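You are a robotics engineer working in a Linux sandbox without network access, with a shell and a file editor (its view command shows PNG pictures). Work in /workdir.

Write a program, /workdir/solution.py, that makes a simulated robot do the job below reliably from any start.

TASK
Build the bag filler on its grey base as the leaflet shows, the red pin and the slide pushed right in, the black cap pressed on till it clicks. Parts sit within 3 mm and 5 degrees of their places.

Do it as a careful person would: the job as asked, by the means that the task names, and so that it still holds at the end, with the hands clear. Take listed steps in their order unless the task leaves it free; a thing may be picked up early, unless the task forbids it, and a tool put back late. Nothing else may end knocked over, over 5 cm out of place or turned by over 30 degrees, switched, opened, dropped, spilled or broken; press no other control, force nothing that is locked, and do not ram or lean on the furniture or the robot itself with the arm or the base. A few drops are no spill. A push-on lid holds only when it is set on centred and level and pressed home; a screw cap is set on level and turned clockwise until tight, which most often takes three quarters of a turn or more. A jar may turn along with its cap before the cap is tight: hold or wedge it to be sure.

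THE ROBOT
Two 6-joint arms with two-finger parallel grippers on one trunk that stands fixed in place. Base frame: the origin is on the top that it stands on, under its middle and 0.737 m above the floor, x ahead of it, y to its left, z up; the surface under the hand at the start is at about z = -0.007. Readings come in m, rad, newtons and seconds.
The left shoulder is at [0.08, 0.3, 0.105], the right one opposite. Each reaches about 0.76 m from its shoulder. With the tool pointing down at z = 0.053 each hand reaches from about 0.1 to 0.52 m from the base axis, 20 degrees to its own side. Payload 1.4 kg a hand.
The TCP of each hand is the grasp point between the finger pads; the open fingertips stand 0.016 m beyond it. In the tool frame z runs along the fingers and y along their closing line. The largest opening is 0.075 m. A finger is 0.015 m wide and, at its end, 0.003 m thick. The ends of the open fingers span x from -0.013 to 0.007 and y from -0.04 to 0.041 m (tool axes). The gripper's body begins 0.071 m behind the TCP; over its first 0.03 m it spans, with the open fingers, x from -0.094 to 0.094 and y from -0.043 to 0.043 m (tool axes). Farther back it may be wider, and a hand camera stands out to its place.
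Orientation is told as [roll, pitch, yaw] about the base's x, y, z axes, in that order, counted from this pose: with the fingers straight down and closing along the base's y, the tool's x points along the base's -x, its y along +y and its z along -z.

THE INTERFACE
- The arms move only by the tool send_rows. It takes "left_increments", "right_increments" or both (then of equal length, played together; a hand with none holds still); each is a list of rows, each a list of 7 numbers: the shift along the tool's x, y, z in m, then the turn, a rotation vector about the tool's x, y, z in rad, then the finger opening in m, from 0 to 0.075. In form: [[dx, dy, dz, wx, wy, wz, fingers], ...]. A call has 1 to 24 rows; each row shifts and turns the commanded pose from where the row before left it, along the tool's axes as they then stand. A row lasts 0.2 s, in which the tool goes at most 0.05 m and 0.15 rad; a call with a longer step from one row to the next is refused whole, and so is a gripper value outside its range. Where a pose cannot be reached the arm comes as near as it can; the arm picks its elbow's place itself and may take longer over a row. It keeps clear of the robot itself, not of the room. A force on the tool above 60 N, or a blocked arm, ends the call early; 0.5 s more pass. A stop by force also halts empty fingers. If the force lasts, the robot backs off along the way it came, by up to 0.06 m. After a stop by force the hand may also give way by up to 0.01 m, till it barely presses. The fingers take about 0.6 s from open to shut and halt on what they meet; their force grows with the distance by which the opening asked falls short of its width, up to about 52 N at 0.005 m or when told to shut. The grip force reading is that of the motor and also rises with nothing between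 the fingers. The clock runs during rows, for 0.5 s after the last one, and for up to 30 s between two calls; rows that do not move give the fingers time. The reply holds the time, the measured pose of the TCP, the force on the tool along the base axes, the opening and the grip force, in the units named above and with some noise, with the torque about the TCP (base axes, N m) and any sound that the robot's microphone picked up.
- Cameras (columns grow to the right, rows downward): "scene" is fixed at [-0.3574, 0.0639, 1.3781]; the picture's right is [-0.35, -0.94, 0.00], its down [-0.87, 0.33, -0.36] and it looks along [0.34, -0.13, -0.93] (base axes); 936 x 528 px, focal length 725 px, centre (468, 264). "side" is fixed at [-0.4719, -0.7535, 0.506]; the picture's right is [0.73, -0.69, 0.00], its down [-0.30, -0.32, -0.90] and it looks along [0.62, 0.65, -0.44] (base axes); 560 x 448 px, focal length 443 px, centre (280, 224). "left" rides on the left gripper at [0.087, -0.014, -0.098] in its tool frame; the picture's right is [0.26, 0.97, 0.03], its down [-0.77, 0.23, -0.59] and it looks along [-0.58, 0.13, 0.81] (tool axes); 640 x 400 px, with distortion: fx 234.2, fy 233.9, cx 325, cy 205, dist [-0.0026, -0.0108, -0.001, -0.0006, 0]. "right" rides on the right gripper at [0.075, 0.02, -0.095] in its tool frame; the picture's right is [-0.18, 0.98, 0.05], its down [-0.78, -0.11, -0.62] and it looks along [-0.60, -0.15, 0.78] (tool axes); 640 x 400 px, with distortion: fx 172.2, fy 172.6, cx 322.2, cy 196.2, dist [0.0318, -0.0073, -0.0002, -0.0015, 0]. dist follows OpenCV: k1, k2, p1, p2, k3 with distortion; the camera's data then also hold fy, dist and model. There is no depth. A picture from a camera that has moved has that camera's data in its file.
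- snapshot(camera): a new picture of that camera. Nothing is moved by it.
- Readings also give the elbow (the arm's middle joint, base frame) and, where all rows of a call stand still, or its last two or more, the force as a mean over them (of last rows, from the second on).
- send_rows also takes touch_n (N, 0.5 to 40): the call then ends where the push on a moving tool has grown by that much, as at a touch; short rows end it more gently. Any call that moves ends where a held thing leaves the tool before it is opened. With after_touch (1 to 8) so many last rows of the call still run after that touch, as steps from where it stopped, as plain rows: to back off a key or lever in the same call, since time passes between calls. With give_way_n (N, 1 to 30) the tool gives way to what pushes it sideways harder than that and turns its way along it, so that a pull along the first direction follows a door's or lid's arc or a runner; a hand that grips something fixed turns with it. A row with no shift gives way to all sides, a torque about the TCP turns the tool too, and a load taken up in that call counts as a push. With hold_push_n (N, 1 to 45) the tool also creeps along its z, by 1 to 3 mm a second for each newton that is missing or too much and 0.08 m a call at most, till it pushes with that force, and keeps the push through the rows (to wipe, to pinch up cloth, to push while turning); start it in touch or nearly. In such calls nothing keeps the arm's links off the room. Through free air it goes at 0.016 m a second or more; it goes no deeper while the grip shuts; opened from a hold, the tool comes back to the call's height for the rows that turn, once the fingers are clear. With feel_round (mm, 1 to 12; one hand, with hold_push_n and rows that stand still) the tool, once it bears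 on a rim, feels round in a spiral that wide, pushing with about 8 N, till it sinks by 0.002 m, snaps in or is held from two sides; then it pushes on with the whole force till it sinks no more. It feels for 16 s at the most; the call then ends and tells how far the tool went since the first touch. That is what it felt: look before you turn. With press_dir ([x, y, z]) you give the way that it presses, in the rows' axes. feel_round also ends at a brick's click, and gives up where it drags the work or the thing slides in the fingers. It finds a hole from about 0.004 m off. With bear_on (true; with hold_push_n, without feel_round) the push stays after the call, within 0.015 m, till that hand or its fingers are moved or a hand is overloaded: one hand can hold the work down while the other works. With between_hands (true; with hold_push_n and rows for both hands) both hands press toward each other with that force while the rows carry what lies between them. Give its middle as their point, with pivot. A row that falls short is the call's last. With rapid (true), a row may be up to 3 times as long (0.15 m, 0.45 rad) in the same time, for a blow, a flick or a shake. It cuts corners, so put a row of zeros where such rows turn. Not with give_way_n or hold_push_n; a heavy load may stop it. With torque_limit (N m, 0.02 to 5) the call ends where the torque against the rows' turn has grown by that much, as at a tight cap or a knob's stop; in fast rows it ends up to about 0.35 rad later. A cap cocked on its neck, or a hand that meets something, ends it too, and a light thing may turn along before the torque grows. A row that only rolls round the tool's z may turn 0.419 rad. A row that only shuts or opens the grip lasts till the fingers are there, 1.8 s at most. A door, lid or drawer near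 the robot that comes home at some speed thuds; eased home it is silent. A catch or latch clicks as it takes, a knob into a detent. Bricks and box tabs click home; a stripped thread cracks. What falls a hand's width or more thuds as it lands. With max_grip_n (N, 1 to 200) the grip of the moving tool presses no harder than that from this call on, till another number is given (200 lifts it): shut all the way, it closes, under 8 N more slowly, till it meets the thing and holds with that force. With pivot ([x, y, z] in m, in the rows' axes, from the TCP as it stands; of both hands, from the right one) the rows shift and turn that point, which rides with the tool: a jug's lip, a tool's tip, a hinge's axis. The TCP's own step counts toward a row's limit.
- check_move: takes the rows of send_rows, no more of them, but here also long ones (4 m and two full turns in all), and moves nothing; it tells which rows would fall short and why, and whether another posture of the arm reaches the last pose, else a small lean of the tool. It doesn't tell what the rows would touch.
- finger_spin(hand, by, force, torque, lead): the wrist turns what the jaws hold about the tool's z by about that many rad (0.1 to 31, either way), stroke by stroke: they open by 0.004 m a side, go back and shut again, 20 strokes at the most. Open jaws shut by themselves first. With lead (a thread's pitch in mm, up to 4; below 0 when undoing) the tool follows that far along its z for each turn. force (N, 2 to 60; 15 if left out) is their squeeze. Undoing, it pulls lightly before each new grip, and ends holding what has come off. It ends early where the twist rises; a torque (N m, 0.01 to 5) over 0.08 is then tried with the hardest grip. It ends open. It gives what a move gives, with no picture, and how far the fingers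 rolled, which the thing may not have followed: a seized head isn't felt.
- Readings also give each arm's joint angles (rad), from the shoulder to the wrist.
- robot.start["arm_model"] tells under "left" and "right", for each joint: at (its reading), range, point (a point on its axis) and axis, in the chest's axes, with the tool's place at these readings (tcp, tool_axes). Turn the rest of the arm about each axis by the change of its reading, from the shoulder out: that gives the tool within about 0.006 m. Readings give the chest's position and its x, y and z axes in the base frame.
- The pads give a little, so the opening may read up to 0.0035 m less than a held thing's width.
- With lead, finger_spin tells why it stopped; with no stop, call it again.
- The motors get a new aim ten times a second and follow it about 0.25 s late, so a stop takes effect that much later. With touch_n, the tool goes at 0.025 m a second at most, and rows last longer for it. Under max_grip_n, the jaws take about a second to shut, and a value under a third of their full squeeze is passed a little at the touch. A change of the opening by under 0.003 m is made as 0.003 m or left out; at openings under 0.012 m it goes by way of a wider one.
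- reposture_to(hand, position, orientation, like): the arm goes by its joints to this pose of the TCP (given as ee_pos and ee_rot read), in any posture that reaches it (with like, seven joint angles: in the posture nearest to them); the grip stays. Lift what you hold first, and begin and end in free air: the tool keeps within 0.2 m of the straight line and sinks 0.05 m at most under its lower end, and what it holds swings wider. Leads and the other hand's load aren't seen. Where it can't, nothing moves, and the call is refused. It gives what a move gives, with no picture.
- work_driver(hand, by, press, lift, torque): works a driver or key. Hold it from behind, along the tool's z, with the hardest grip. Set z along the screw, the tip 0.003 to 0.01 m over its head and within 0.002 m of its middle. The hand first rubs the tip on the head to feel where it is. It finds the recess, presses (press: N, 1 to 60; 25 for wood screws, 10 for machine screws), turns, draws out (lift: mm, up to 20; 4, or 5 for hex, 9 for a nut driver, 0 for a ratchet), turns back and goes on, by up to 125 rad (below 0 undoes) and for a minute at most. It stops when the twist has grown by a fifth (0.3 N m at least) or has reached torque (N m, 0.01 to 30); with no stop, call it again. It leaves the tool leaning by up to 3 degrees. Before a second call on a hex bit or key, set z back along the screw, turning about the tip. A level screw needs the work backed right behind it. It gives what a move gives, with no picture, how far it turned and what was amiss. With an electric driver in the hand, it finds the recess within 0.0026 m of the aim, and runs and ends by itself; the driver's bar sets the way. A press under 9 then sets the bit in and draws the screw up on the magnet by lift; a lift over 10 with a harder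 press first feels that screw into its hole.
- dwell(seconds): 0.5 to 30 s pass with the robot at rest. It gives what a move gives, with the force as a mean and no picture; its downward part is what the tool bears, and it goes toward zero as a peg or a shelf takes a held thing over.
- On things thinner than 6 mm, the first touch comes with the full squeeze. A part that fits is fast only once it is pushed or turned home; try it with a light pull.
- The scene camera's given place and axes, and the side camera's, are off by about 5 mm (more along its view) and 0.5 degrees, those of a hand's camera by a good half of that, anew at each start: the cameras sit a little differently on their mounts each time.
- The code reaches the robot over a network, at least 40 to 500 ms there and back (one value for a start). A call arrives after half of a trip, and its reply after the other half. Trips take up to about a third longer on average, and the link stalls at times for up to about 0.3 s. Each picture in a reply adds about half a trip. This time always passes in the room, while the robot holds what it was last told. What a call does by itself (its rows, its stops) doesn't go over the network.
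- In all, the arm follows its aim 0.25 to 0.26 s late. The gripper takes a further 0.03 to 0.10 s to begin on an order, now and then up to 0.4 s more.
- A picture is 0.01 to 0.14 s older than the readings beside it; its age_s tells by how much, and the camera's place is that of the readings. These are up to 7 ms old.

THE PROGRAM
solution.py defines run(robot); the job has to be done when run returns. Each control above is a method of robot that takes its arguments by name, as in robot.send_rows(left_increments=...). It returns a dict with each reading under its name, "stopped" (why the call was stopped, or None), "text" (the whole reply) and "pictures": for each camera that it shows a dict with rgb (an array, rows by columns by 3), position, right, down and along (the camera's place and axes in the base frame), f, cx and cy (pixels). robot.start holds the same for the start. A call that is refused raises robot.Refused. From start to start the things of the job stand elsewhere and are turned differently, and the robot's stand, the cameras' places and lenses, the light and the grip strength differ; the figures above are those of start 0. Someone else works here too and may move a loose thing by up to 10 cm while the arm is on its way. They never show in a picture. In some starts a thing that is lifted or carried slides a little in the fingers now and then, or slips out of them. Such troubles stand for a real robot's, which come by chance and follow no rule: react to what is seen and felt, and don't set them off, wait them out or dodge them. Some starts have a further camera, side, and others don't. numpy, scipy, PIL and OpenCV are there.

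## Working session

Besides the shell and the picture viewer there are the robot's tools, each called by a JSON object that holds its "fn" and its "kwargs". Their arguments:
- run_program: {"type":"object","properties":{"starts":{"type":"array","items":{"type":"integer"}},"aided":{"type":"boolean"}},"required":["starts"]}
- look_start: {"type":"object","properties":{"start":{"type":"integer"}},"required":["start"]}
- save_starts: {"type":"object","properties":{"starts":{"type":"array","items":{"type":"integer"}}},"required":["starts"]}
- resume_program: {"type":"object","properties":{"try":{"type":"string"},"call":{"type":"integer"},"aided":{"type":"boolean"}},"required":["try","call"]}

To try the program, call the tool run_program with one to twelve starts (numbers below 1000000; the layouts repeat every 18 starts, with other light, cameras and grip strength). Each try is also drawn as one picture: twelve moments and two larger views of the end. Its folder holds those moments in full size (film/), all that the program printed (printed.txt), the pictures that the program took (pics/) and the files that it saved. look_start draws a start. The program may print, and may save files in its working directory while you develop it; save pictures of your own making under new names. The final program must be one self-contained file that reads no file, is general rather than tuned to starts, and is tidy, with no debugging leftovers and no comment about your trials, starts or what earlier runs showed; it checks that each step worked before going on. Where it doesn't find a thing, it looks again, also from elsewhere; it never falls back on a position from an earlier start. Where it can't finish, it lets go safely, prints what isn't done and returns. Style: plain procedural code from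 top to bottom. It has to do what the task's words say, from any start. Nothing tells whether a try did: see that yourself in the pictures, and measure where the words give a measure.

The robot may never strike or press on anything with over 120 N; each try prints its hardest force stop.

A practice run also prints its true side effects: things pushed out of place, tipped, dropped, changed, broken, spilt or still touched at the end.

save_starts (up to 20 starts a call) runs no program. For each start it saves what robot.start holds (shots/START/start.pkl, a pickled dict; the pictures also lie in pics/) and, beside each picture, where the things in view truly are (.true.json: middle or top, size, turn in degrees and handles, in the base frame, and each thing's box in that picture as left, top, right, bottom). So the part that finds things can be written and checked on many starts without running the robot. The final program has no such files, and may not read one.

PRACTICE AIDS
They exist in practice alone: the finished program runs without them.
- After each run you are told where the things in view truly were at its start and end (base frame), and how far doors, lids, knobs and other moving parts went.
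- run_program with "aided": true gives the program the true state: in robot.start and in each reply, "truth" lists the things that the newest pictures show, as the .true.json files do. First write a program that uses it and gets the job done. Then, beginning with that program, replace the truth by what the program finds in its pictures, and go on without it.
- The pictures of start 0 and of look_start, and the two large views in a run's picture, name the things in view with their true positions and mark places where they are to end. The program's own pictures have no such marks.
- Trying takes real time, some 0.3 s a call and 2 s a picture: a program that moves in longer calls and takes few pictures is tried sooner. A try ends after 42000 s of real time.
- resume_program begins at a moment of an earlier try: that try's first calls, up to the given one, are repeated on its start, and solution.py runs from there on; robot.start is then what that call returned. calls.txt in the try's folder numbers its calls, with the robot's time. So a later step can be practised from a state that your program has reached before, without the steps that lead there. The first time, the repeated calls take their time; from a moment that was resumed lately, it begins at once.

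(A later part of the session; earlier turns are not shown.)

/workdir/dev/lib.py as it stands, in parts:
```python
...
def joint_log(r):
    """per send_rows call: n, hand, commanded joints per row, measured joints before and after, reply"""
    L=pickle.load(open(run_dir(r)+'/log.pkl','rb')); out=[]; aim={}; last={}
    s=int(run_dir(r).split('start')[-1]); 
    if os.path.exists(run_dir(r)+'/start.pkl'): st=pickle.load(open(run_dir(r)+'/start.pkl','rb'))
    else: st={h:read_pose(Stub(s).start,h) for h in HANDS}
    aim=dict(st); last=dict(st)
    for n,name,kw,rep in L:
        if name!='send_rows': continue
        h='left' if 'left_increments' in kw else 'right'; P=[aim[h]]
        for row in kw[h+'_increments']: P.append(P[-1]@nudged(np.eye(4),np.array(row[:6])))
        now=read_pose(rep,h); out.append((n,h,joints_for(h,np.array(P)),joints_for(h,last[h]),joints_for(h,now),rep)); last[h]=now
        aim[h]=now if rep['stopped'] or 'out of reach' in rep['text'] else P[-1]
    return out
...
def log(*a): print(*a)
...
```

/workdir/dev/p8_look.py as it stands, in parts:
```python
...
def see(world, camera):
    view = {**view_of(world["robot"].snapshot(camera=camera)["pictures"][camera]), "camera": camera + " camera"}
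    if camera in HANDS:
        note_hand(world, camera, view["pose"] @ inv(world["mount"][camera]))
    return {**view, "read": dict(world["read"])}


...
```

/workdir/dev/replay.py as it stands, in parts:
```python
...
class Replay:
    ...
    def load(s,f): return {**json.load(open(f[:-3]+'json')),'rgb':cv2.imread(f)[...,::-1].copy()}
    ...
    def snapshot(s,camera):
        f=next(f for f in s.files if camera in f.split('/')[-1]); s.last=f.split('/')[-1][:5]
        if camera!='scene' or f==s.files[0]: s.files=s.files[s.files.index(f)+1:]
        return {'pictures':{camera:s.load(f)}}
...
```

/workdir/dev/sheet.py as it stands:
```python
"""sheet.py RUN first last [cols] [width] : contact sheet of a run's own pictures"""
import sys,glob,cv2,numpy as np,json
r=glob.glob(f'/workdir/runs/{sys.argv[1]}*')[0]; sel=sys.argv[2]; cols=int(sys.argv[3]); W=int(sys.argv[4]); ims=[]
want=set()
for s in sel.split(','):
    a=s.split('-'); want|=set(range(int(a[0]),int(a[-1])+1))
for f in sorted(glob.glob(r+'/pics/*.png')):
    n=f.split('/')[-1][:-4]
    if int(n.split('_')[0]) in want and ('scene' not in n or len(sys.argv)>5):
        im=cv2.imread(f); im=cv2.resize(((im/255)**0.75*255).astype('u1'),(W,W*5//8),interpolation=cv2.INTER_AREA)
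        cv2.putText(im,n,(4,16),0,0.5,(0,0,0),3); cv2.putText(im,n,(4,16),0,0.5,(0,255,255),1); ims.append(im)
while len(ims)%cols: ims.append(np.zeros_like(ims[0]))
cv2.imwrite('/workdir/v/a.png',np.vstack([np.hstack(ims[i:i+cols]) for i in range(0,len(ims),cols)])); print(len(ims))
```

View /workdir/v/a.png

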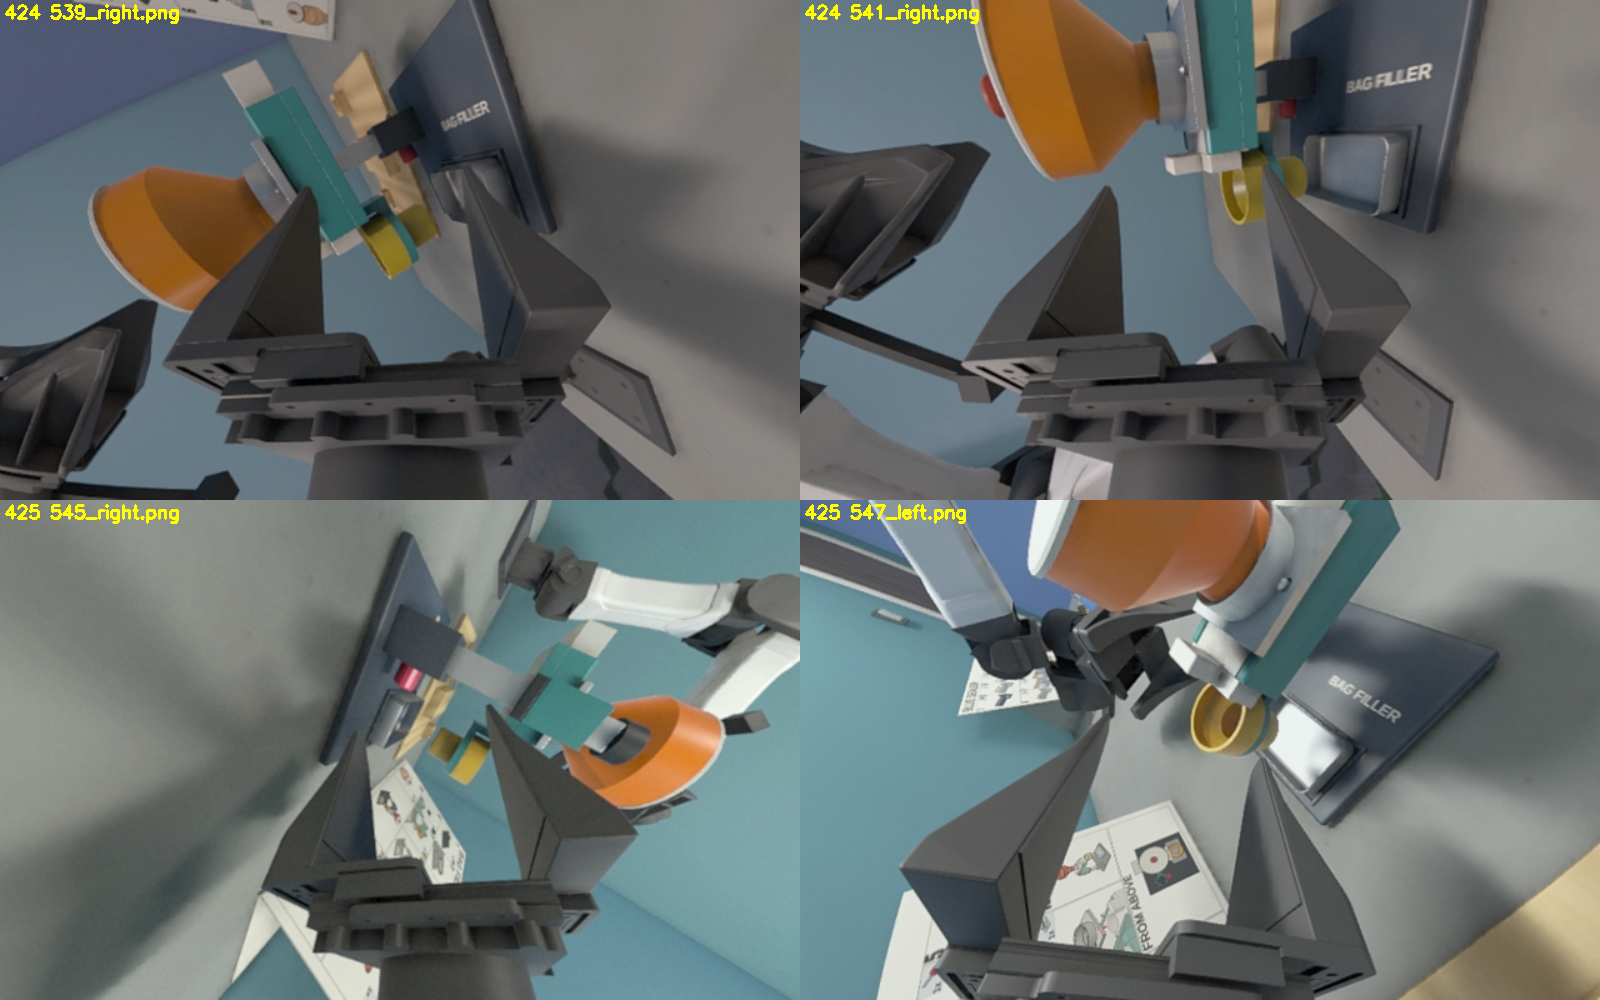

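View /workdir/runs/053_start423/film.png

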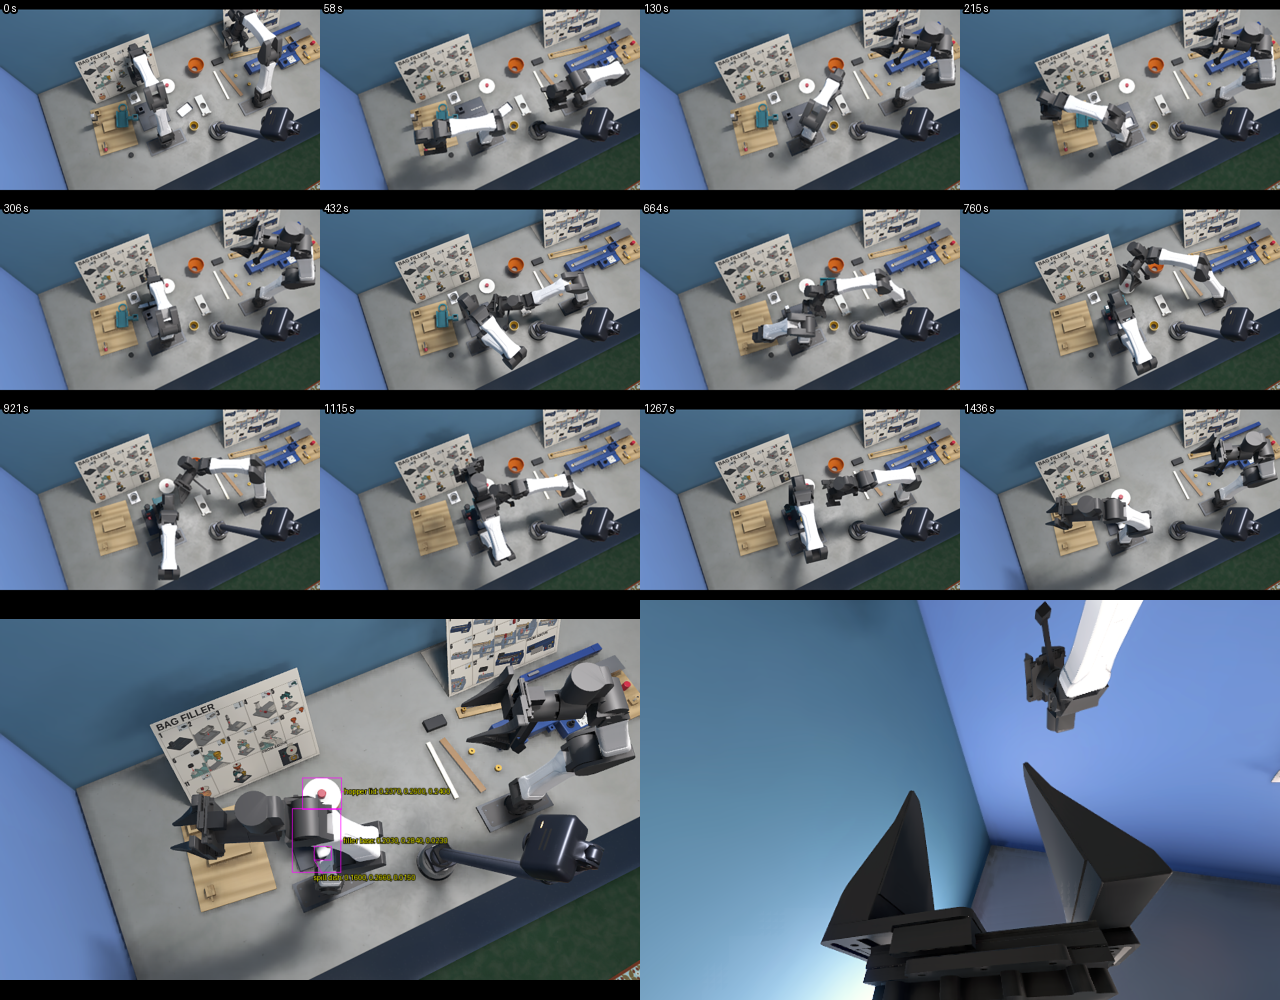

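```bash
cd /workdir/dev; md5sum ../solution.py; ls ../runs/053_start423/pics | grep png | head -48 | tail -26 | tr '\n' ' '; python3 sheet.py 053_start423 40-80 4 400 s
```

```text
70945c2c2431e0cbd3a1207b7d10f69e  ../solution.py
040_left.png 044_right.png 047_right.png 048_scene.png 050_right.png 057_left.png 059_left.png 064_left.png 066_left.png 070_left.png 073_right.png 085_left.png 086_left.png 087_right.png 088_scene.png 091_left.png 093_left.png 099_left.png 101_left.png 106_left.png 109_left.png 111_left.png 119_left.png 120_scene.png 123_left.png 125_right.png 12
```

View /workdir/v/a.png

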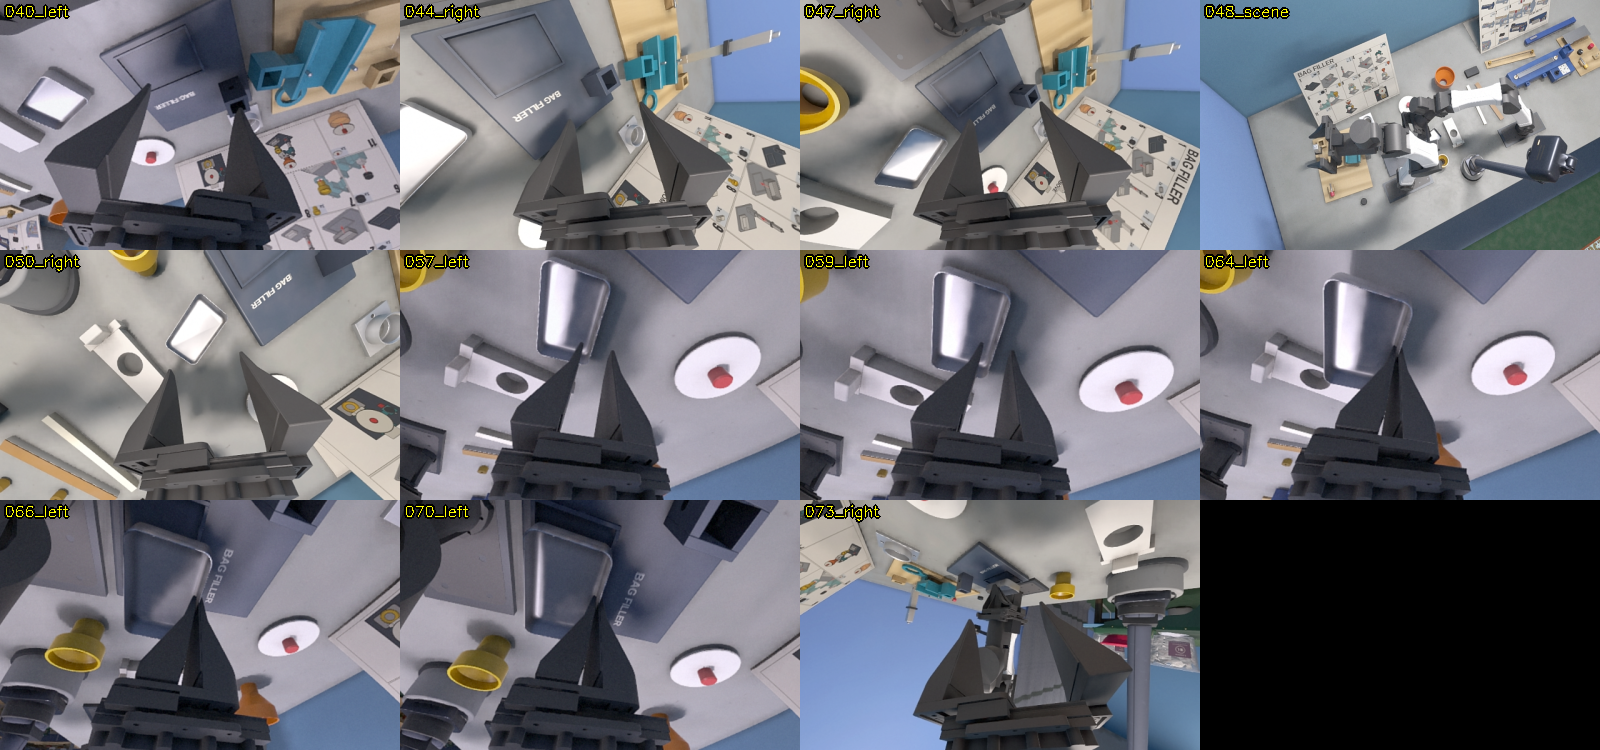

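{"fn": "run_program", "kwargs": {"starts": [427,428,429,430,431,432,433,434,435]}}

```text
start 427: the program ran to its end; ended at 1183 s after 512 calls; force stops 0; side effects: none; picture: runs/054_start427/film.png
truly, at the start (base frame, m): filler base middle [0.335, 0.063, 0.027], turned -99.0 degrees; spill dish middle [0.175, 0.0, 0.007], turned -167.0 degrees; filler column middle [0.521, 0.19, 0.089], turned 78.0 degrees; red locking pin middle [0.316, 0.369, 0.021], turned -96.0 degrees; filler head middle [0.454, 0.507, 0.026], turned -158.0 degrees; bag spout middle [0.111, 0.087, 0.024], turned 155.0 degrees; portion slide middle [0.228, -0.16, 0.018], turned -170.0 degrees; slide cover middle [0.47, 0.022, 0.008], turned 65.0 degrees; cracker hopper middle [0.387, -0.236, 0.039], turned 92.0 degrees; hopper lid middle [0.373, -0.097, 0.011], turned -100.0 degrees; column cap middle [0.196, 0.222, 0.004], turned -77.0 degrees; filler parts board middle [0.407, 0.289, 0.012], turned -96.0 degrees; insulating bar middle [0.277, -0.377, 0.003], turned -6.0 degrees; black arm grip middle [0.436, -0.506, 0.006], turned -115.0 degrees; jaw cover middle [0.252, -0.456, 0.003], turned -9.0 degrees; filler leaflet middle [0.631, 0.028, 0.13], turned -99.0 degrees
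truly, at the end (base frame, m): filler base middle [0.335, 0.063, 0.027], turned -99.0 degrees; spill dish middle [0.289, 0.049, 0.019], turned 81.0 degrees; filler column middle [0.378, 0.111, 0.093], turned 81.0 degrees; red locking pin middle [0.372, 0.112, 0.031], turned -102.0 degrees; filler head middle [0.342, 0.069, 0.126], turned -99.0 degrees; bag spout middle [0.29, 0.05, 0.094], turned -138.0 degrees; portion slide middle [0.371, 0.034, 0.146], turned -100.0 degrees; slide cover middle [0.365, 0.036, 0.158], turned -99.0 degrees; cracker hopper middle [0.365, 0.035, 0.195], turned 126.0 degrees; hopper lid middle [0.364, 0.034, 0.244], turned -78.0 degrees; column cap middle [0.377, 0.11, 0.178], turned -102.0 degrees
the bag filler is built

start 428: the program ran to its end; ended at 1174 s after 515 calls; force stops 0; side effects: none; picture: runs/054_start428/film.png
truly, at the start (base frame, m): filler base middle [0.319, 0.174, 0.024], turned -99.0 degrees; spill dish middle [0.232, -0.017, 0.004], turned -124.0 degrees; filler column middle [0.457, 0.6, 0.078], turned 94.0 degrees; red locking pin middle [0.278, 0.478, 0.018], turned -94.0 degrees; filler head middle [0.435, 0.421, 0.034], turned 46.0 degrees; bag spout middle [0.151, 0.05, 0.021], turned 90.0 degrees; portion slide middle [0.159, -0.189, 0.015], turned 82.0 degrees; slide cover middle [0.465, 0.177, 0.005], turned -98.0 degrees; cracker hopper middle [0.415, -0.219, 0.036], turned -62.0 degrees; hopper lid middle [0.366, -0.077, 0.008], turned -100.0 degrees; column cap middle [0.171, 0.423, 0.001], turned -8.0 degrees; insulating bar middle [0.256, -0.329, 0.0], turned -8.0 degrees; black arm grip middle [0.455, -0.434, 0.003], turned -112.0 degrees; brass terminal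 nut middle [0.265, -0.473, 0.001], turned -73.0 degrees; jaw cover middle [0.21, -0.413, 0.0], turned 17.0 degrees; filler parts board middle [0.372, 0.401, 0.009], turned -94.0 degrees
truly, at the end (base frame, m): filler base middle [0.319, 0.173, 0.024], turned -100.0 degrees; spill dish middle [0.275, 0.161, 0.016], turned -100.0 degrees; filler column middle [0.363, 0.221, 0.09], turned 80.0 degrees; red locking pin middle [0.357, 0.223, 0.028], turned -103.0 degrees; filler head middle [0.327, 0.18, 0.123], turned -100.0 degrees; bag spout middle [0.275, 0.161, 0.091], turned 155.0 degrees; portion slide middle [0.356, 0.145, 0.144], turned -100.0 degrees; slide cover middle [0.35, 0.147, 0.156], turned -100.0 degrees; cracker hopper middle [0.35, 0.147, 0.193], turned -11.0 degrees; hopper lid middle [0.35, 0.147, 0.242], turned -64.0 degrees; column cap middle [0.363, 0.22, 0.173], turned -109.0 degrees
the bag filler is built

start 429: the program ran to its end; ended at 1129 s after 520 calls; force stops 0; side effects: none; picture: runs/054_start429/film.png
truly, at the start (base frame, m): filler base middle [0.304, 0.033, 0.025], turned -173.0 degrees; spill dish middle [0.46, 0.066, 0.005], turned -84.0 degrees; filler column middle [0.558, 0.34, 0.079], turned -141.0 degrees; red locking pin middle [0.165, 0.334, 0.019], turned -74.0 degrees; filler head middle [0.271, 0.296, 0.035], turned -88.0 degrees; bag spout middle [0.34, -0.089, 0.022], turned 28.0 degrees; portion slide middle [0.332, -0.286, 0.016], turned -173.0 degrees; slide cover middle [0.157, -0.129, 0.006], turned -168.0 degrees; cracker hopper middle [0.585, -0.199, 0.037], turned -168.0 degrees; hopper lid middle [0.467, -0.097, 0.009], turned -77.0 degrees; column cap middle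 [0.089, 0.14, 0.002], turned -2.0 degrees; insulating bar middle [0.373, -0.394, 0.001], turned 41.0 degrees; filler parts board middle [0.279, 0.293, 0.01], turned -74.0 degrees; black arm grip middle [0.556, -0.372, 0.004], turned -40.0 degrees; jaw cover middle [0.411, -0.479, 0.0], turned 12.0 degrees; brass terminal nut middle [0.453, -0.547, 0.002], turned -119.0 degrees
truly, at the end (base frame, m): filler base middle [0.304, 0.033, 0.025], turned -173.0 degrees; spill dish middle [0.278, 0.072, 0.017], turned 8.0 degrees; filler column middle [0.362, 0.005, 0.091], turned -173.0 degrees; red locking pin middle [0.362, 0.011, 0.029], turned -172.0 degrees; filler head middle [0.313, 0.027, 0.124], turned -173.0 degrees; bag spout middle [0.279, 0.073, 0.092], turned 5.0 degrees; portion slide middle [0.288, -0.011, 0.144], turned -172.0 degrees; slide cover middle [0.287, -0.005, 0.156], turned -173.0 degrees; cracker hopper middle [0.286, -0.005, 0.193], turned -134.0 degrees; hopper lid middle [0.285, -0.006, 0.242], turned -54.0 degrees; column cap middle [0.362, 0.005, 0.174], turned -70.0 degrees
the bag filler is built

start 430: the program ran to its end; ended at 1497 s after 617 calls; force stops 0; side effects: none; picture: runs/054_start430/film.png
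truly, at the start (base frame, m): filler base middle [0.328, 0.112, 0.026], turned -100.0 degrees; spill dish middle [0.161, 0.004, 0.006], turned 35.0 degrees; filler column middle [0.384, 0.537, 0.08], turned -139.0 degrees; red locking pin middle [0.316, 0.431, 0.02], turned -94.0 degrees; filler head middle [0.393, 0.345, 0.036], turned -100.0 degrees; bag spout middle [0.28, -0.079, 0.023], turned 8.0 degrees; portion slide middle [0.283, -0.199, 0.017], turned 3.0 degrees; slide cover middle [0.471, 0.05, 0.007], turned -38.0 degrees; cracker hopper middle [0.499, -0.245, 0.038], turned -24.0 degrees; hopper lid middle [0.439, -0.105, 0.01], turned -87.0 degrees; column cap middle [0.17, 0.247, 0.003], turned -33.0 degrees; filler parts board middle [0.41, 0.354, 0.011], turned -94.0 degrees; black arm grip middle [0.429, -0.39, 0.005], turned -112.0 degrees; insulating bar middle [0.279, -0.32, 0.002], turned -36.0 degrees; jaw cover middle [0.286, -0.422, 0.002], turned -15.0 degrees; brass terminal nut middle [0.301, -0.516, 0.003], turned -58.0 degrees
truly, at the end (base frame, m): filler base middle [0.33, 0.112, 0.026], turned -101.0 degrees; spill dish middle [0.284, 0.099, 0.018], turned -101.0 degrees; filler column middle [0.375, 0.159, 0.092], turned -101.0 degrees; red locking pin middle [0.369, 0.16, 0.03], turned -101.0 degrees; filler head middle [0.339, 0.119, 0.125], turned -101.0 degrees; bag spout middle [0.285, 0.099, 0.093], turned 52.0 degrees; portion slide middle [0.367, 0.083, 0.146], turned -101.0 degrees; slide cover middle [0.36, 0.084, 0.158], turned -101.0 degrees; cracker hopper middle [0.36, 0.083, 0.195], turned 23.0 degrees; hopper lid middle [0.361, 0.082, 0.244], turned -113.0 degrees; column cap middle [0.375, 0.158, 0.175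], turned -59.0 degrees
the bag filler is built

start 431: the program ran to its end; ended at 1223 s after 569 calls; force stops 0; side effects: none; picture: runs/054_start431/film.png
truly, at the start (base frame, m): filler base middle [0.32, 0.232, 0.024], turned -85.0 degrees; spill dish middle [0.13, 0.15, 0.004], turned 82.0 degrees; filler column middle [0.365, 0.39, 0.086], turned -146.0 degrees; red locking pin middle [0.256, 0.557, 0.018], turned -88.0 degrees; filler head middle [0.414, 0.598, 0.032], turned 102.0 degrees; bag spout middle [0.358, -0.031, 0.021], turned 23.0 degrees; portion slide middle [0.127, -0.011, 0.015], turned 140.0 degrees; slide cover middle [0.464, 0.232, 0.005], turned 15.0 degrees; cracker hopper middle [0.545, -0.065, 0.036], turned 164.0 degrees; hopper lid middle [0.455, 0.096, 0.008], turned -106.0 degrees; column cap middle [0.145, 0.41, 0.001], turned 69.0 degrees; jaw cover middle [0.341, -0.3, -0.001], turned 1.0 degrees; insulating bar middle [0.343, -0.214, 0.0], turned -7.0 degrees; black arm grip middle [0.511, -0.254, 0.002], turned -63.0 degrees; brass terminal nut middle [0.33, -0.407, 0.0], turned -78.0 degrees; brass terminal nut middle [0.234, -0.379, 0.0], turned -123.0 degrees
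truly, at the end (base frame, m): filler base middle [0.322, 0.236, 0.024], turned -85.0 degrees; spill dish middle [0.281, 0.211, 0.016], turned 95.0 degrees; filler column middle [0.352, 0.294, 0.09], turned -85.0 degrees; red locking pin middle [0.346, 0.293, 0.027], turned -84.0 degrees; filler head middle [0.328, 0.245, 0.123], turned -85.0 degrees; bag spout middle [0.283, 0.213, 0.091], turned 73.0 degrees; portion slide middle [0.365, 0.219, 0.143], turned -85.0 degrees; slide cover middle [0.359, 0.218, 0.155], turned -84.0 degrees; cracker hopper middle [0.359, 0.217, 0.192], turned -174.0 degrees; hopper lid middle [0.36, 0.217, 0.241], turned -131.0 degrees; column cap middle [0.352, 0.293, 0.173], turned -43.0 degrees
the head has slipped out of the fingers
the bag filler is built

start 432: the program ran to its end; ended at 1184 s after 582 calls; force stops 0; side effects: none; picture: runs/054_start432/film.png
truly, at the start (base frame, m): filler base middle [0.242, -0.124, 0.023], turned 76.0 degrees; spill dish middle [0.046, -0.147, 0.003], turned 15.0 degrees; filler column middle [0.049, 0.138, 0.077], turned -128.0 degrees; red locking pin middle [0.223, 0.253, 0.017], turned -96.0 degrees; filler head middle [0.339, 0.193, 0.033], turned 24.0 degrees; bag spout middle [-0.031, -0.45, 0.02], turned -32.0 degrees; portion slide middle [0.215, -0.292, 0.014], turned -145.0 degrees; slide cover middle [0.392, -0.024, 0.004], turned 1.0 degrees; cracker hopper middle [0.276, -0.45, 0.035], turned -26.0 degrees; hopper lid middle [0.335, -0.289, 0.007], turned -90.0 degrees; column cap middle [0.194, 0.131, 0.008], turned 12.0 degrees; filler parts board middle [0.313, 0.173, 0.008], turned -96.0 degrees; filler leaflet middle [0.541, -0.133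, 0.126], turned -95.0 degrees; insulating bar middle [0.206, -0.556, -0.001], turned -3.0 degrees; black arm grip middle [0.372, -0.63, 0.001], turned -97.0 degrees; jaw cover middle [0.187, -0.627, -0.002], turned -6.0 degrees
truly, at the end (base frame, m): filler base middle [0.242, -0.124, 0.023], turned 76.0 degrees; spill dish middle [0.287, -0.114, 0.015], turned 75.0 degrees; filler column middle [0.195, -0.168, 0.089], turned 76.0 degrees; red locking pin middle [0.2, -0.169, 0.027], turned 75.0 degrees; filler head middle [0.233, -0.13, 0.122], turned 76.0 degrees; bag spout middle [0.288, -0.114, 0.09], turned 59.0 degrees; portion slide middle [0.207, -0.093, 0.142], turned 76.0 degrees; slide cover middle [0.214, -0.095, 0.154], turned 76.0 degrees; cracker hopper middle [0.215, -0.094, 0.191], turned 62.0 degrees; hopper lid middle [0.216, -0.094, 0.24], turned -44.0 degrees; column cap middle [0.195, -0.167, 0.172], turned -2.0 degrees
the bag filler is built

start 433: the program ran to its end; ended at 1035 s after 474 calls; force stops 0; side effects: none; picture: runs/054_start433/film.png
truly, at the start (base frame, m): filler base middle [0.248, 0.185, 0.021], turned -81.0 degrees; spill dish middle [0.39, 0.224, 0.001], turned -98.0 degrees; filler column middle [0.325, 0.657, 0.075], turned -163.0 degrees; red locking pin middle [0.153, 0.521, 0.015], turned -85.0 degrees; filler head middle [0.255, 0.429, 0.031], turned -120.0 degrees; bag spout middle [0.041, 0.107, 0.018], turned 58.0 degrees; portion slide middle [0.275, -0.023, 0.012], turned 12.0 degrees; slide cover middle [0.381, -0.039, 0.002], turned 176.0 degrees; cracker hopper middle [0.531, -0.109, 0.033], turned 123.0 degrees; hopper lid middle [0.417, 0.073, 0.005],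 turned -93.0 degrees; column cap middle [0.137, 0.401, 0.006], turned 10.0 degrees; jaw cover middle [0.36, -0.311, -0.004], turned 10.0 degrees; brass terminal nut middle [0.371, -0.362, -0.002], turned -82.0 degrees; insulating bar middle [0.389, -0.219, -0.003], turned 11.0 degrees; filler leaflet middle [0.567, 0.268, 0.124], turned -80.0 degrees; black arm grip middle [0.561, -0.245, 0.0], turned -81.0 degrees
truly, at the end (base frame, m): filler base middle [0.248, 0.185, 0.021], turned -81.0 degrees; spill dish middle [0.209, 0.159, 0.013], turned -81.0 degrees; filler column middle [0.274, 0.244, 0.087], turned 99.0 degrees; red locking pin middle [0.269, 0.243, 0.025], turned -78.0 degrees; filler head middle [0.254, 0.194, 0.12], turned -81.0 degrees; bag spout middle [0.21, 0.158, 0.088], turned 127.0 degrees; portion slide middle [0.292, 0.171, 0.14], turned -81.0 degrees; slide cover middle [0.285, 0.17, 0.152], turned -82.0 degrees; cracker hopper middle [0.285, 0.169, 0.189], turned 162.0 degrees; hopper lid middle [0.286, 0.169, 0.238], turned -158.0 degrees; column cap middle [0.274, 0.243, 0.17], turned -130.0 degrees
the cover has slipped out of the fingers
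the bag filler is built

start 434: the program ran to its end; ended at 1113 s after 482 calls; force stops 0; side effects: none; picture: runs/054_start434/film.png
truly, at the start (base frame, m): filler base middle [0.338, 0.083, 0.026], turned -102.0 degrees; spill dish middle [0.314, -0.229, 0.006], turned 61.0 degrees; filler column middle [0.5, 0.419, 0.088], turned 123.0 degrees; red locking pin middle [0.373, 0.423, 0.02], turned -102.0 degrees; filler head middle [0.378, 0.283, 0.03], turned 171.0 degrees; bag spout middle [0.168, -0.041, 0.023], turned -120.0 degrees; portion slide middle [0.159, -0.163, 0.017], turned -170.0 degrees; slide cover middle [0.459, -0.024, 0.007], turned -105.0 degrees; cracker hopper middle [0.461, -0.285, 0.038], turned -136.0 degrees; hopper lid middle [0.352, -0.077, 0.01], turned -124.0 degrees; column cap middle [0.201, 0.366, 0.003], turned 27.0 degrees; filler parts board middle [0.455, 0.334, 0.011], turned -102.0 degrees; insulating bar middle [0.234, -0.374, 0.002], turned -20.0 degrees; black arm grip middle [0.446, -0.493, 0.004], turned -60.0 degrees; jaw cover middle [0.221, -0.436, 0.001], turned -24.0 degrees; brass terminal nut middle [0.173, -0.485, 0.002], turned -66.0 degrees
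truly, at the end (base frame, m): filler base middle [0.345, 0.081, 0.026], turned -103.0 degrees; spill dish middle [0.299, 0.073, 0.018], turned 76.0 degrees; filler column middle [0.391, 0.126, 0.092], turned 77.0 degrees; red locking pin middle [0.386, 0.128, 0.029], turned -104.0 degrees; filler head middle [0.353, 0.088, 0.125], turned -103.0 degrees; bag spout middle [0.3, 0.071, 0.093], turned -56.0 degrees; portion slide middle [0.38, 0.051, 0.145], turned -103.0 degrees; slide cover middle [0.373, 0.053, 0.157], turned -103.0 degrees; cracker hopper middle [0.374, 0.052, 0.194], turned -91.0 degrees; hopper lid middle [0.374, 0.051, 0.243], turned -137.0 degrees; column cap middle [0.391, 0.125, 0.175], turned -46.0 degrees
the cover has slipped out of the fingers
the bag filler is built

start 435: the program ran to its end; ended at 1118 s after 542 calls; force stops 0; side effects: none; picture: runs/054_start435/film.png
truly, at the start (base frame, m): filler base middle [0.336, 0.051, 0.026], turned -99.0 degrees; spill dish middle [0.475, 0.08, 0.006], turned 85.0 degrees; filler column middle [0.385, 0.192, 0.08], turned -10.0 degrees; red locking pin middle [0.343, 0.396, 0.02], turned -99.0 degrees; filler head middle [0.404, 0.304, 0.036], turned -107.0 degrees; bag spout middle [0.215, -0.066, 0.023], turned -173.0 degrees; portion slide middle [0.31, -0.226, 0.017], turned 154.0 degrees; slide cover middle [0.109, 0.057, 0.007], turned -90.0 degrees; cracker hopper middle [0.543, -0.255, 0.038], turned 113.0 degrees; hopper lid middle [0.452, -0.117, 0.01], turned -101.0 degrees; column cap middle [0.261, 0.393, 0.003], turned -97.0 degrees; filler parts board middle [0.43, 0.312, 0.011], turned -99.0 degrees; insulating bar middle [0.288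, -0.4, 0.002], turned 5.0 degrees; black arm grip middle [0.443, -0.461, 0.004], turned -127.0 degrees; jaw cover middle [0.192, -0.468, 0.001], turned -21.0 degrees; brass terminal nut middle [0.243, -0.569, 0.002], turned -61.0 degrees
truly, at the end (base frame, m): filler base middle [0.343, 0.052, 0.026], turned -103.0 degrees; spill dish middle [0.298, 0.042, 0.02], turned -104.0 degrees; filler column middle [0.39, 0.097, 0.092], turned 77.0 degrees; red locking pin middle [0.384, 0.099, 0.029], turned -115.0 degrees; filler head middle [0.352, 0.058, 0.124], turned -103.0 degrees; bag spout middle [0.297, 0.042, 0.092], turned -127.0 degrees; portion slide middle [0.377, 0.022, 0.145], turned -103.0 degrees; slide cover middle [0.372, 0.023, 0.157], turned -102.0 degrees; cracker hopper middle [0.372, 0.022, 0.194], turned 142.0 degrees; hopper lid middle [0.372, 0.021, 0.243], turned -83.0 degrees; column cap middle [0.389, 0.096, 0.175], turned -155.0 degrees
the head has slipped out of the fingers
the bag filler is built
```

```bash
cd /workdir/dev; sed -n 1,75p p7_move.py; grep -h -o "heard[^|]*" ../runs/04*/log.txt ../runs/05*/log.txt | cut -c1-60 | sed 's/[0-9.]\+/N/g' | sort | uniq -c | sort -rn | head; ls ../runs/054_start427/pics | grep png | sed -n 45,100p | tr '\n' ' ' | sed 's/.png//g'
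```

```text
# ---------------------------------------------------------------- moving

PARKED = np.array([[0.0, -0.15, -0.85, 1.1, 0.0, 0.0], [0.0, -0.55, -0.1, 0.75, 0.0, 0.0], [0.0, 0.25, -1.0, 0.85, 0.0, 0.0]])
LOOKOUT = np.array([0.0, -0.2, 0.0, 1.47, 0.0, 0.0])
HIGH = 0.22
STIFFNESS = np.array([80.0, 80, 80, 10, 10, 10])
MOST_SAG = spread(12, 12, 15, 4.5, 4.5, 4.5)
SHAKE = np.radians([0.4, 0.8, -0.8, 0.8, -0.5, 0.5])
FADING = np.array([1.6, 1.3, 1.1, 0.9, 0.7, 0.5, 0.3, 0])
CROWDED = "would meet the other arm"


def take_in(world, reply):
    world["reply"] = reply
    for sound in re.findall(r"\b(snap|click|pop)\b", reply["text"]):
        world["clicked"] = sound != "pop"
    for hand in HANDS:
        note_hand(world, hand, read_pose(reply, hand))
        world["opening"][hand] = reply[hand + "_opening"]


def lose(world, name, how):
    """Notes where a part has left the fingers against the plan, and breaks off the work on it with a RuntimeError."""
    world["fallen"][name] = where(world, name)[:2, 3]
    forget(world, name)
    raise RuntimeError(f"the {name} {how}")


def check_holds(world):
    for hand in HANDS:
        if held_by(world, hand) and world["opening"][hand] < 0.5 * world["held width"]:
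            lose(world, held_by(world, hand), "has slipped out of the fingers")


def aims_for(world, hand, joints, leads=0.0):
    """The poses to command for true joint angles, with these leads and the one that bears the held part."""
    held = held_by(world, hand)
    middle = apply(world["value"][held], BODY[held]["skin"].mean(0)) if held else np.zeros(3)
    leads = leads + torques_for(hand, joints, middle, UP * WEIGHT.get(held, 0)) / STIFFNESS
    return tool_pose(ROOT[hand], np.clip(joints - joint_error(world, hand) - droop(hand, joints) + leads, LOWEST, HIGHEST))


def shaking(sizes):
    """Leads that go to and fro from row to row, which keeps the joints from sticking."""
    return np.outer(sizes * (-1.0) ** np.arange(len(sizes)), SHAKE)


def sag(world, hand):
    """How far the commanded pose lies beyond the one that should hold the hand where it is."""
    return between(aims_for(world, hand, true_joints(world, hand)), world["aim"][hand])


def row_lengths(steps):
    return np.maximum(np.linalg.norm(steps[:, :3], axis=1) / 0.045, np.linalg.norm(steps[:, 3:], axis=1) / 0.135)


def send(world, hand, aims):
    """Commands the poses, one a row, with further rows where a step is too long. Gives what was amiss, or None."""
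    before = np.concatenate([world["aim"][hand][None], aims[:-1]])
    steps = between(before, aims)
    counts = (row_lengths(steps) / 1.05).astype(int) + 1
    aims = np.concatenate([nudged(pose, step * np.arange(1, count + 1)[:, None] / count)
                           for pose, step, count in zip(before, steps, counts)])
    for first in range(0, len(aims), 24):
        poses = np.concatenate([world["aim"][hand][None], aims[first:first + 24]])
        rows = np.c_[between(np.eye(4), inv(poses[:-1]) @ poses[1:]), np.full(len(poses) - 1, world["jaws"][hand])]
        try:
            reply = world["robot"].send_rows(**{hand + "_increments": rows.tolist()})
        except world["robot"].Refused:
            return "refused"
        take_in(world, reply)
        amiss = reply["stopped"] or next((words for words in (CROWDED, "out of reach") if words in reply["text"]), None)
        world["aim"][hand] = world["read"][hand] if amiss else poses[-1]
        check_holds(world)
        if amiss:
     62 heard: snap
      1 heard: thud 
114_right 117_right 131_left 132_left 133_right 134_scene 137_left 143_left 145_left 151_left 153_left 156_left 159_right 164_left 167_left 172_left 173_left 174_right 180_left 189_right 192_left 193_scene 195_left 200_left 202_left 209_left 211_left 216_left 218_right 232_left 233_left 234_right 235_scene 238_left 243_left 245_left 251_left 253_left 256_left 258_right 272_left 273_left 274_right 280_left 288_left 289_scene 291_right 296_left 298_left 304_left 306_left 309_left 311_right 323_left 324_left 325_right 
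```

```bash
cd /workdir/dev; export OMP_NUM_THREADS=1 OPENBLAS_NUM_THREADS=1; python3 sheet.py 054_start427 256-288 4 400; awk '$1>=235 && $1<=272' ../runs/054_start427/calls.txt | tr '\n' ';' | sed 's/send_rows/r/g; s/snapshot/S/g; s/ s / /g'; echo; cat > t.py <<'E'
from lib import *
from collections import Counter
C=Counter()
for d in sorted(glob.glob('/workdir/runs/0[345]*')):
    if not os.path.exists(d+'/log.pkl'): continue
    try: L=pickle.load(open(d+'/log.pkl','rb'))
    except Exception: continue
    seq=[]
    for k,name,kw,rep in L:
        if 'heard: snap' in rep.get('text',''): seq.append('snap')
        if name=='snapshot' and rep.get('truth'):
            T={t['name']:t for t in (rep['truth']['things'] if isinstance(rep['truth'],dict) else rep['truth'])}
            c,b=T.get('column cap'),T.get('filler column')
            if c and b and np.linalg.norm(np.subtract(c['centre'],b['centre'])[:2])<0.005:
                z=round((c['centre'][2]-b['centre'][2])*1e3)
                if 70<z<93 and seq[-1:]!=[z]: seq.append(z)
    if seq: C[tuple(seq)]+=1
for k,v in C.most_common(): print(v,k)
E
python3 t.py
```

```text
8
235 552.6 r;236 555.8 r;237 559.0 r;238 561.0 r;239 562.2 r;240 563.4 r;241 566.4 r;242 566.6 S;243 567.3 S;244 567.7 S;245 575.1 r;246 576.5 r;247 577.8 r;248 580.5 r;249 580.8 S;250 584.2 r;251 586.8 r;252 590.0 r;253 592.0 r;254 594.7 r;255 597.4 r;256 598.8 r;257 599.0 S;258 600.6 S;259 604.9 r;260 605.1 S;261 611.0 r;262 614.9 r;263 617.5 r;264 620.0 r;265 620.3 S;266 623.2 r;267 623.5 S;268 626.6 r;269 629.2 r;270 630.9 r;271 634.0 r;272 634.3 S;
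55 (84, 'snap', 83)
20 ('snap', 83)
5 (85, 'snap', 83)
4 (85, 'snap', 83, 84, 83)
1 (83,)
1 ('snap', 83, 84, 83)
1 ('snap', 84, 83)
```

View /workdir/v/a.png

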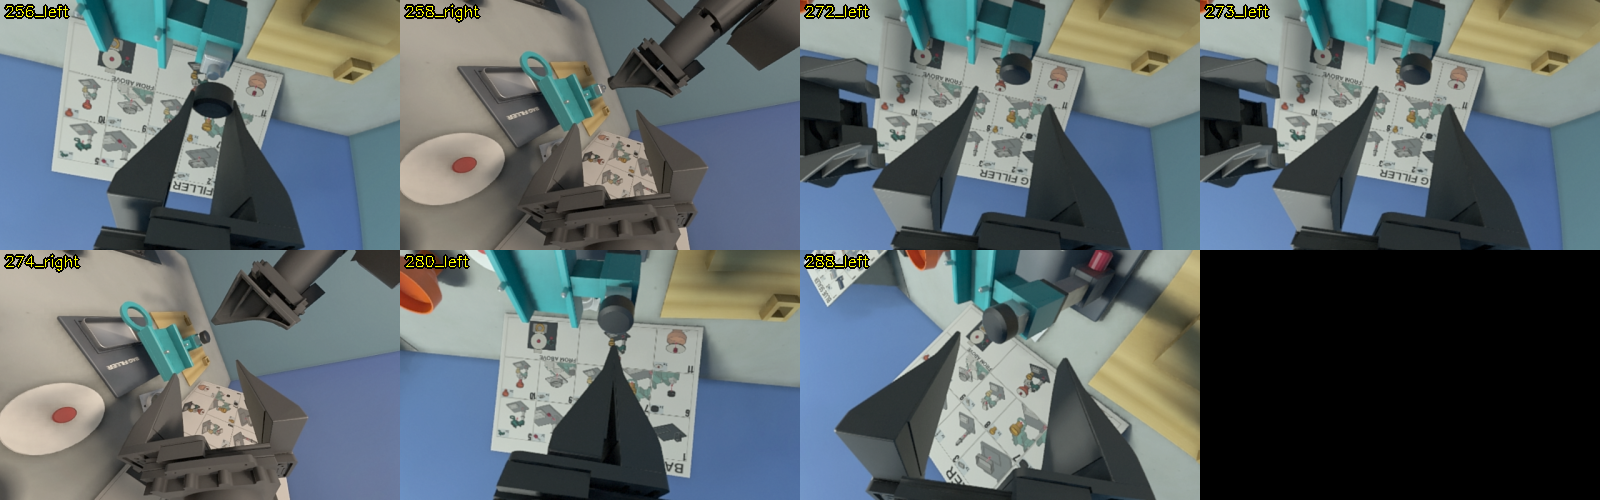

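```bash
cd /workdir/dev; cmp bak17/final.py ../solution.py && cat > ../solution.py <<'E'
def run(robot):
    print([l for l in robot.start["text"].split("\n") if not l.startswith(("right_", "chest", "left_j", "left_el", "left_t"))])
    r = robot.snapshot(camera="right")
    ts = r["truth"]["things"] if isinstance(r["truth"], dict) else r["truth"]
    print([(t["name"], t["centre"], t["tilt"]) for t in ts if "cap" in t["name"] or "column" in t["name"]])
E
for f in ../runs/04[89]*/log.txt ../runs/051*/log.txt; do grep -B1 "heard: snap" $f | head -1 | cut -c1-20; done | tr '\n' ';'
```

```text
[348]     16.0 [0.3 ;[319]     8.0 [0.6 -;[310]     24.0 [-0.3;[259]     36.0 [0.0 ;[438]  push  [-0.4 0;[296]     16.0 [0.6 ;[317]     16.0 [0.4 ;[313]     36.0 [-0.4;[282]  push  [0.3 0.;[259]     36.0 [1.5 ;[278]     16.0 [-0.8;[355]     16.0 [0.0 ;[322]     36.0 [2.9 ;[454]  push  [-0.3 -;[237]  push  [-0.7 1;[315]     8.0 [-0.0 ;[318]     32.0 [-0.5;[391]     32.0 [1.8 ;[413]  push  [0.3 -0;[430]     24.0 [-2.4;[279]  push  [1.1 2.;[340]     16.0 [1.0 ;[336]     16.0 [1.2 ;[293]     24.0 [0.5 ;[231]  push  [0.2 -1;[394]     36.0 [-1.5;
```

{"fn": "resume_program", "kwargs": {"try": "054_start427", "call": 252, "aided": true}}

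```text
start 427: the program ran to its end; ended at 591 s after 1 calls; force stops 0; side effects: filler end is still touched; picture: runs/055_start427/film.png
truly, at the start (base frame, m): filler base middle [0.335, 0.063, 0.027], turned -99.0 degrees; spill dish middle [0.175, 0.0, 0.007], turned -167.0 degrees; filler column middle [0.521, 0.19, 0.089], turned 78.0 degrees; red locking pin middle [0.316, 0.369, 0.021], turned -96.0 degrees; filler head middle [0.454, 0.507, 0.026], turned -158.0 degrees; bag spout middle [0.111, 0.087, 0.024], turned 155.0 degrees; portion slide middle [0.228, -0.16, 0.018], turned -170.0 degrees; slide cover middle [0.47, 0.022, 0.008], turned 65.0 degrees; cracker hopper middle [0.387, -0.236, 0.039], turned 92.0 degrees; hopper lid middle [0.373, -0.097, 0.011], turned -100.0 degrees; column cap middle [0.196, 0.222, 0.004], turned -77.0 degrees; filler parts board middle [0.407, 0.289, 0.012], turned -96.0 degrees; insulating bar middle [0.277, -0.377, 0.003], turned -6.0 degrees; black arm grip middle [0.436, -0.506, 0.006], turned -115.0 degrees; jaw cover middle [0.252, -0.456, 0.003], turned -9.0 degrees; filler leaflet middle [0.631, 0.028, 0.13], turned -99.0 degrees
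truly, at the end (base frame, m): filler base middle [0.335, 0.063, 0.027], turned -99.0 degrees; spill dish middle [0.289, 0.049, 0.019], turned 81.0 degrees; filler column middle [0.378, 0.111, 0.093], turned 81.0 degrees; red locking pin middle [0.372, 0.112, 0.031], turned -102.0 degrees; filler head middle [0.343, 0.069, 0.126], turned -99.0 degrees; bag spout middle [0.111, 0.087, 0.024], turned 155.0 degrees; portion slide middle [0.228, -0.16, 0.018], turned -170.0 degrees; slide cover middle [0.47, 0.022, 0.008], turned 65.0 degrees; cracker hopper middle [0.387, -0.236, 0.039], turned 92.0 degrees; hopper lid middle [0.373, -0.097, 0.011], turned -100.0 degrees; column cap middle [0.378, 0.11, 0.178], turned -102.0 degrees; filler parts board middle [0.407, 0.289, 0.012], turned -96.0 degrees; filler leaflet middle [0.631, 0.028, 0.13], turned -99.0 degrees
['clock: 590.0', 'left_ee_pos: [0.3767, 0.1027, 0.2074]', 'left_ee_rot: [-0.068, -0.335, -0.354]', 'left_wrist_force: [4.8, -2.8, 5.2]', 'left_opening: 0.0', 'left_gripper_force: 44.1', "left joints allow a turn about the tool's z of: [2.269, -1.92]"]
[('filler column', [0.378, 0.111, 0.093], 1), ('column cap', [0.378, 0.11, 0.178], 1)]
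```

{"fn": "resume_program", "kwargs": {"try": "054_start427", "call": 253, "aided": true}}

```text
start 427: the program ran to its end; ended at 592 s after 1 calls; force stops 0; side effects: filler end is still touched; picture: runs/056_start427/film.png
truly, at the start (base frame, m): filler base middle [0.335, 0.063, 0.027], turned -99.0 degrees; spill dish middle [0.175, 0.0, 0.007], turned -167.0 degrees; filler column middle [0.521, 0.19, 0.089], turned 78.0 degrees; red locking pin middle [0.316, 0.369, 0.021], turned -96.0 degrees; filler head middle [0.454, 0.507, 0.026], turned -158.0 degrees; bag spout middle [0.111, 0.087, 0.024], turned 155.0 degrees; portion slide middle [0.228, -0.16, 0.018], turned -170.0 degrees; slide cover middle [0.47, 0.022, 0.008], turned 65.0 degrees; cracker hopper middle [0.387, -0.236, 0.039], turned 92.0 degrees; hopper lid middle [0.373, -0.097, 0.011], turned -100.0 degrees; column cap middle [0.196, 0.222, 0.004], turned -77.0 degrees; filler parts board middle [0.407, 0.289, 0.012], turned -96.0 degrees; insulating bar middle [0.277, -0.377, 0.003], turned -6.0 degrees; black arm grip middle [0.436, -0.506, 0.006], turned -115.0 degrees; jaw cover middle [0.252, -0.456, 0.003], turned -9.0 degrees; filler leaflet middle [0.631, 0.028, 0.13], turned -99.0 degrees
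truly, at the end (base frame, m): filler base middle [0.335, 0.063, 0.027], turned -99.0 degrees; spill dish middle [0.289, 0.049, 0.019], turned 81.0 degrees; filler column middle [0.378, 0.111, 0.093], turned 81.0 degrees; red locking pin middle [0.372, 0.112, 0.031], turned -102.0 degrees; filler head middle [0.343, 0.069, 0.126], turned -99.0 degrees; bag spout middle [0.111, 0.087, 0.024], turned 155.0 degrees; portion slide middle [0.228, -0.16, 0.018], turned -170.0 degrees; slide cover middle [0.47, 0.022, 0.008], turned 65.0 degrees; cracker hopper middle [0.387, -0.236, 0.039], turned 92.0 degrees; hopper lid middle [0.373, -0.097, 0.011], turned -100.0 degrees; column cap middle [0.378, 0.11, 0.178], turned -102.0 degrees; filler parts board middle [0.407, 0.289, 0.012], turned -96.0 degrees; filler leaflet middle [0.631, 0.028, 0.13], turned -99.0 degrees
['clock: 592.0', 'left_ee_pos: [0.377, 0.1032, 0.2071]', 'left_ee_rot: [-0.068, -0.337, -0.351]', 'left_wrist_force: [1.1, -1.0, 2.7]', 'left_mean force: [1.0, -0.74, 2.75]', 'left_opening: 0.0', 'left_gripper_force: 44.0', "left joints allow a turn about the tool's z of: [2.269, -1.92]"]
[('filler column', [0.378, 0.111, 0.093], 1), ('column cap', [0.378, 0.11, 0.178], 1)]
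```

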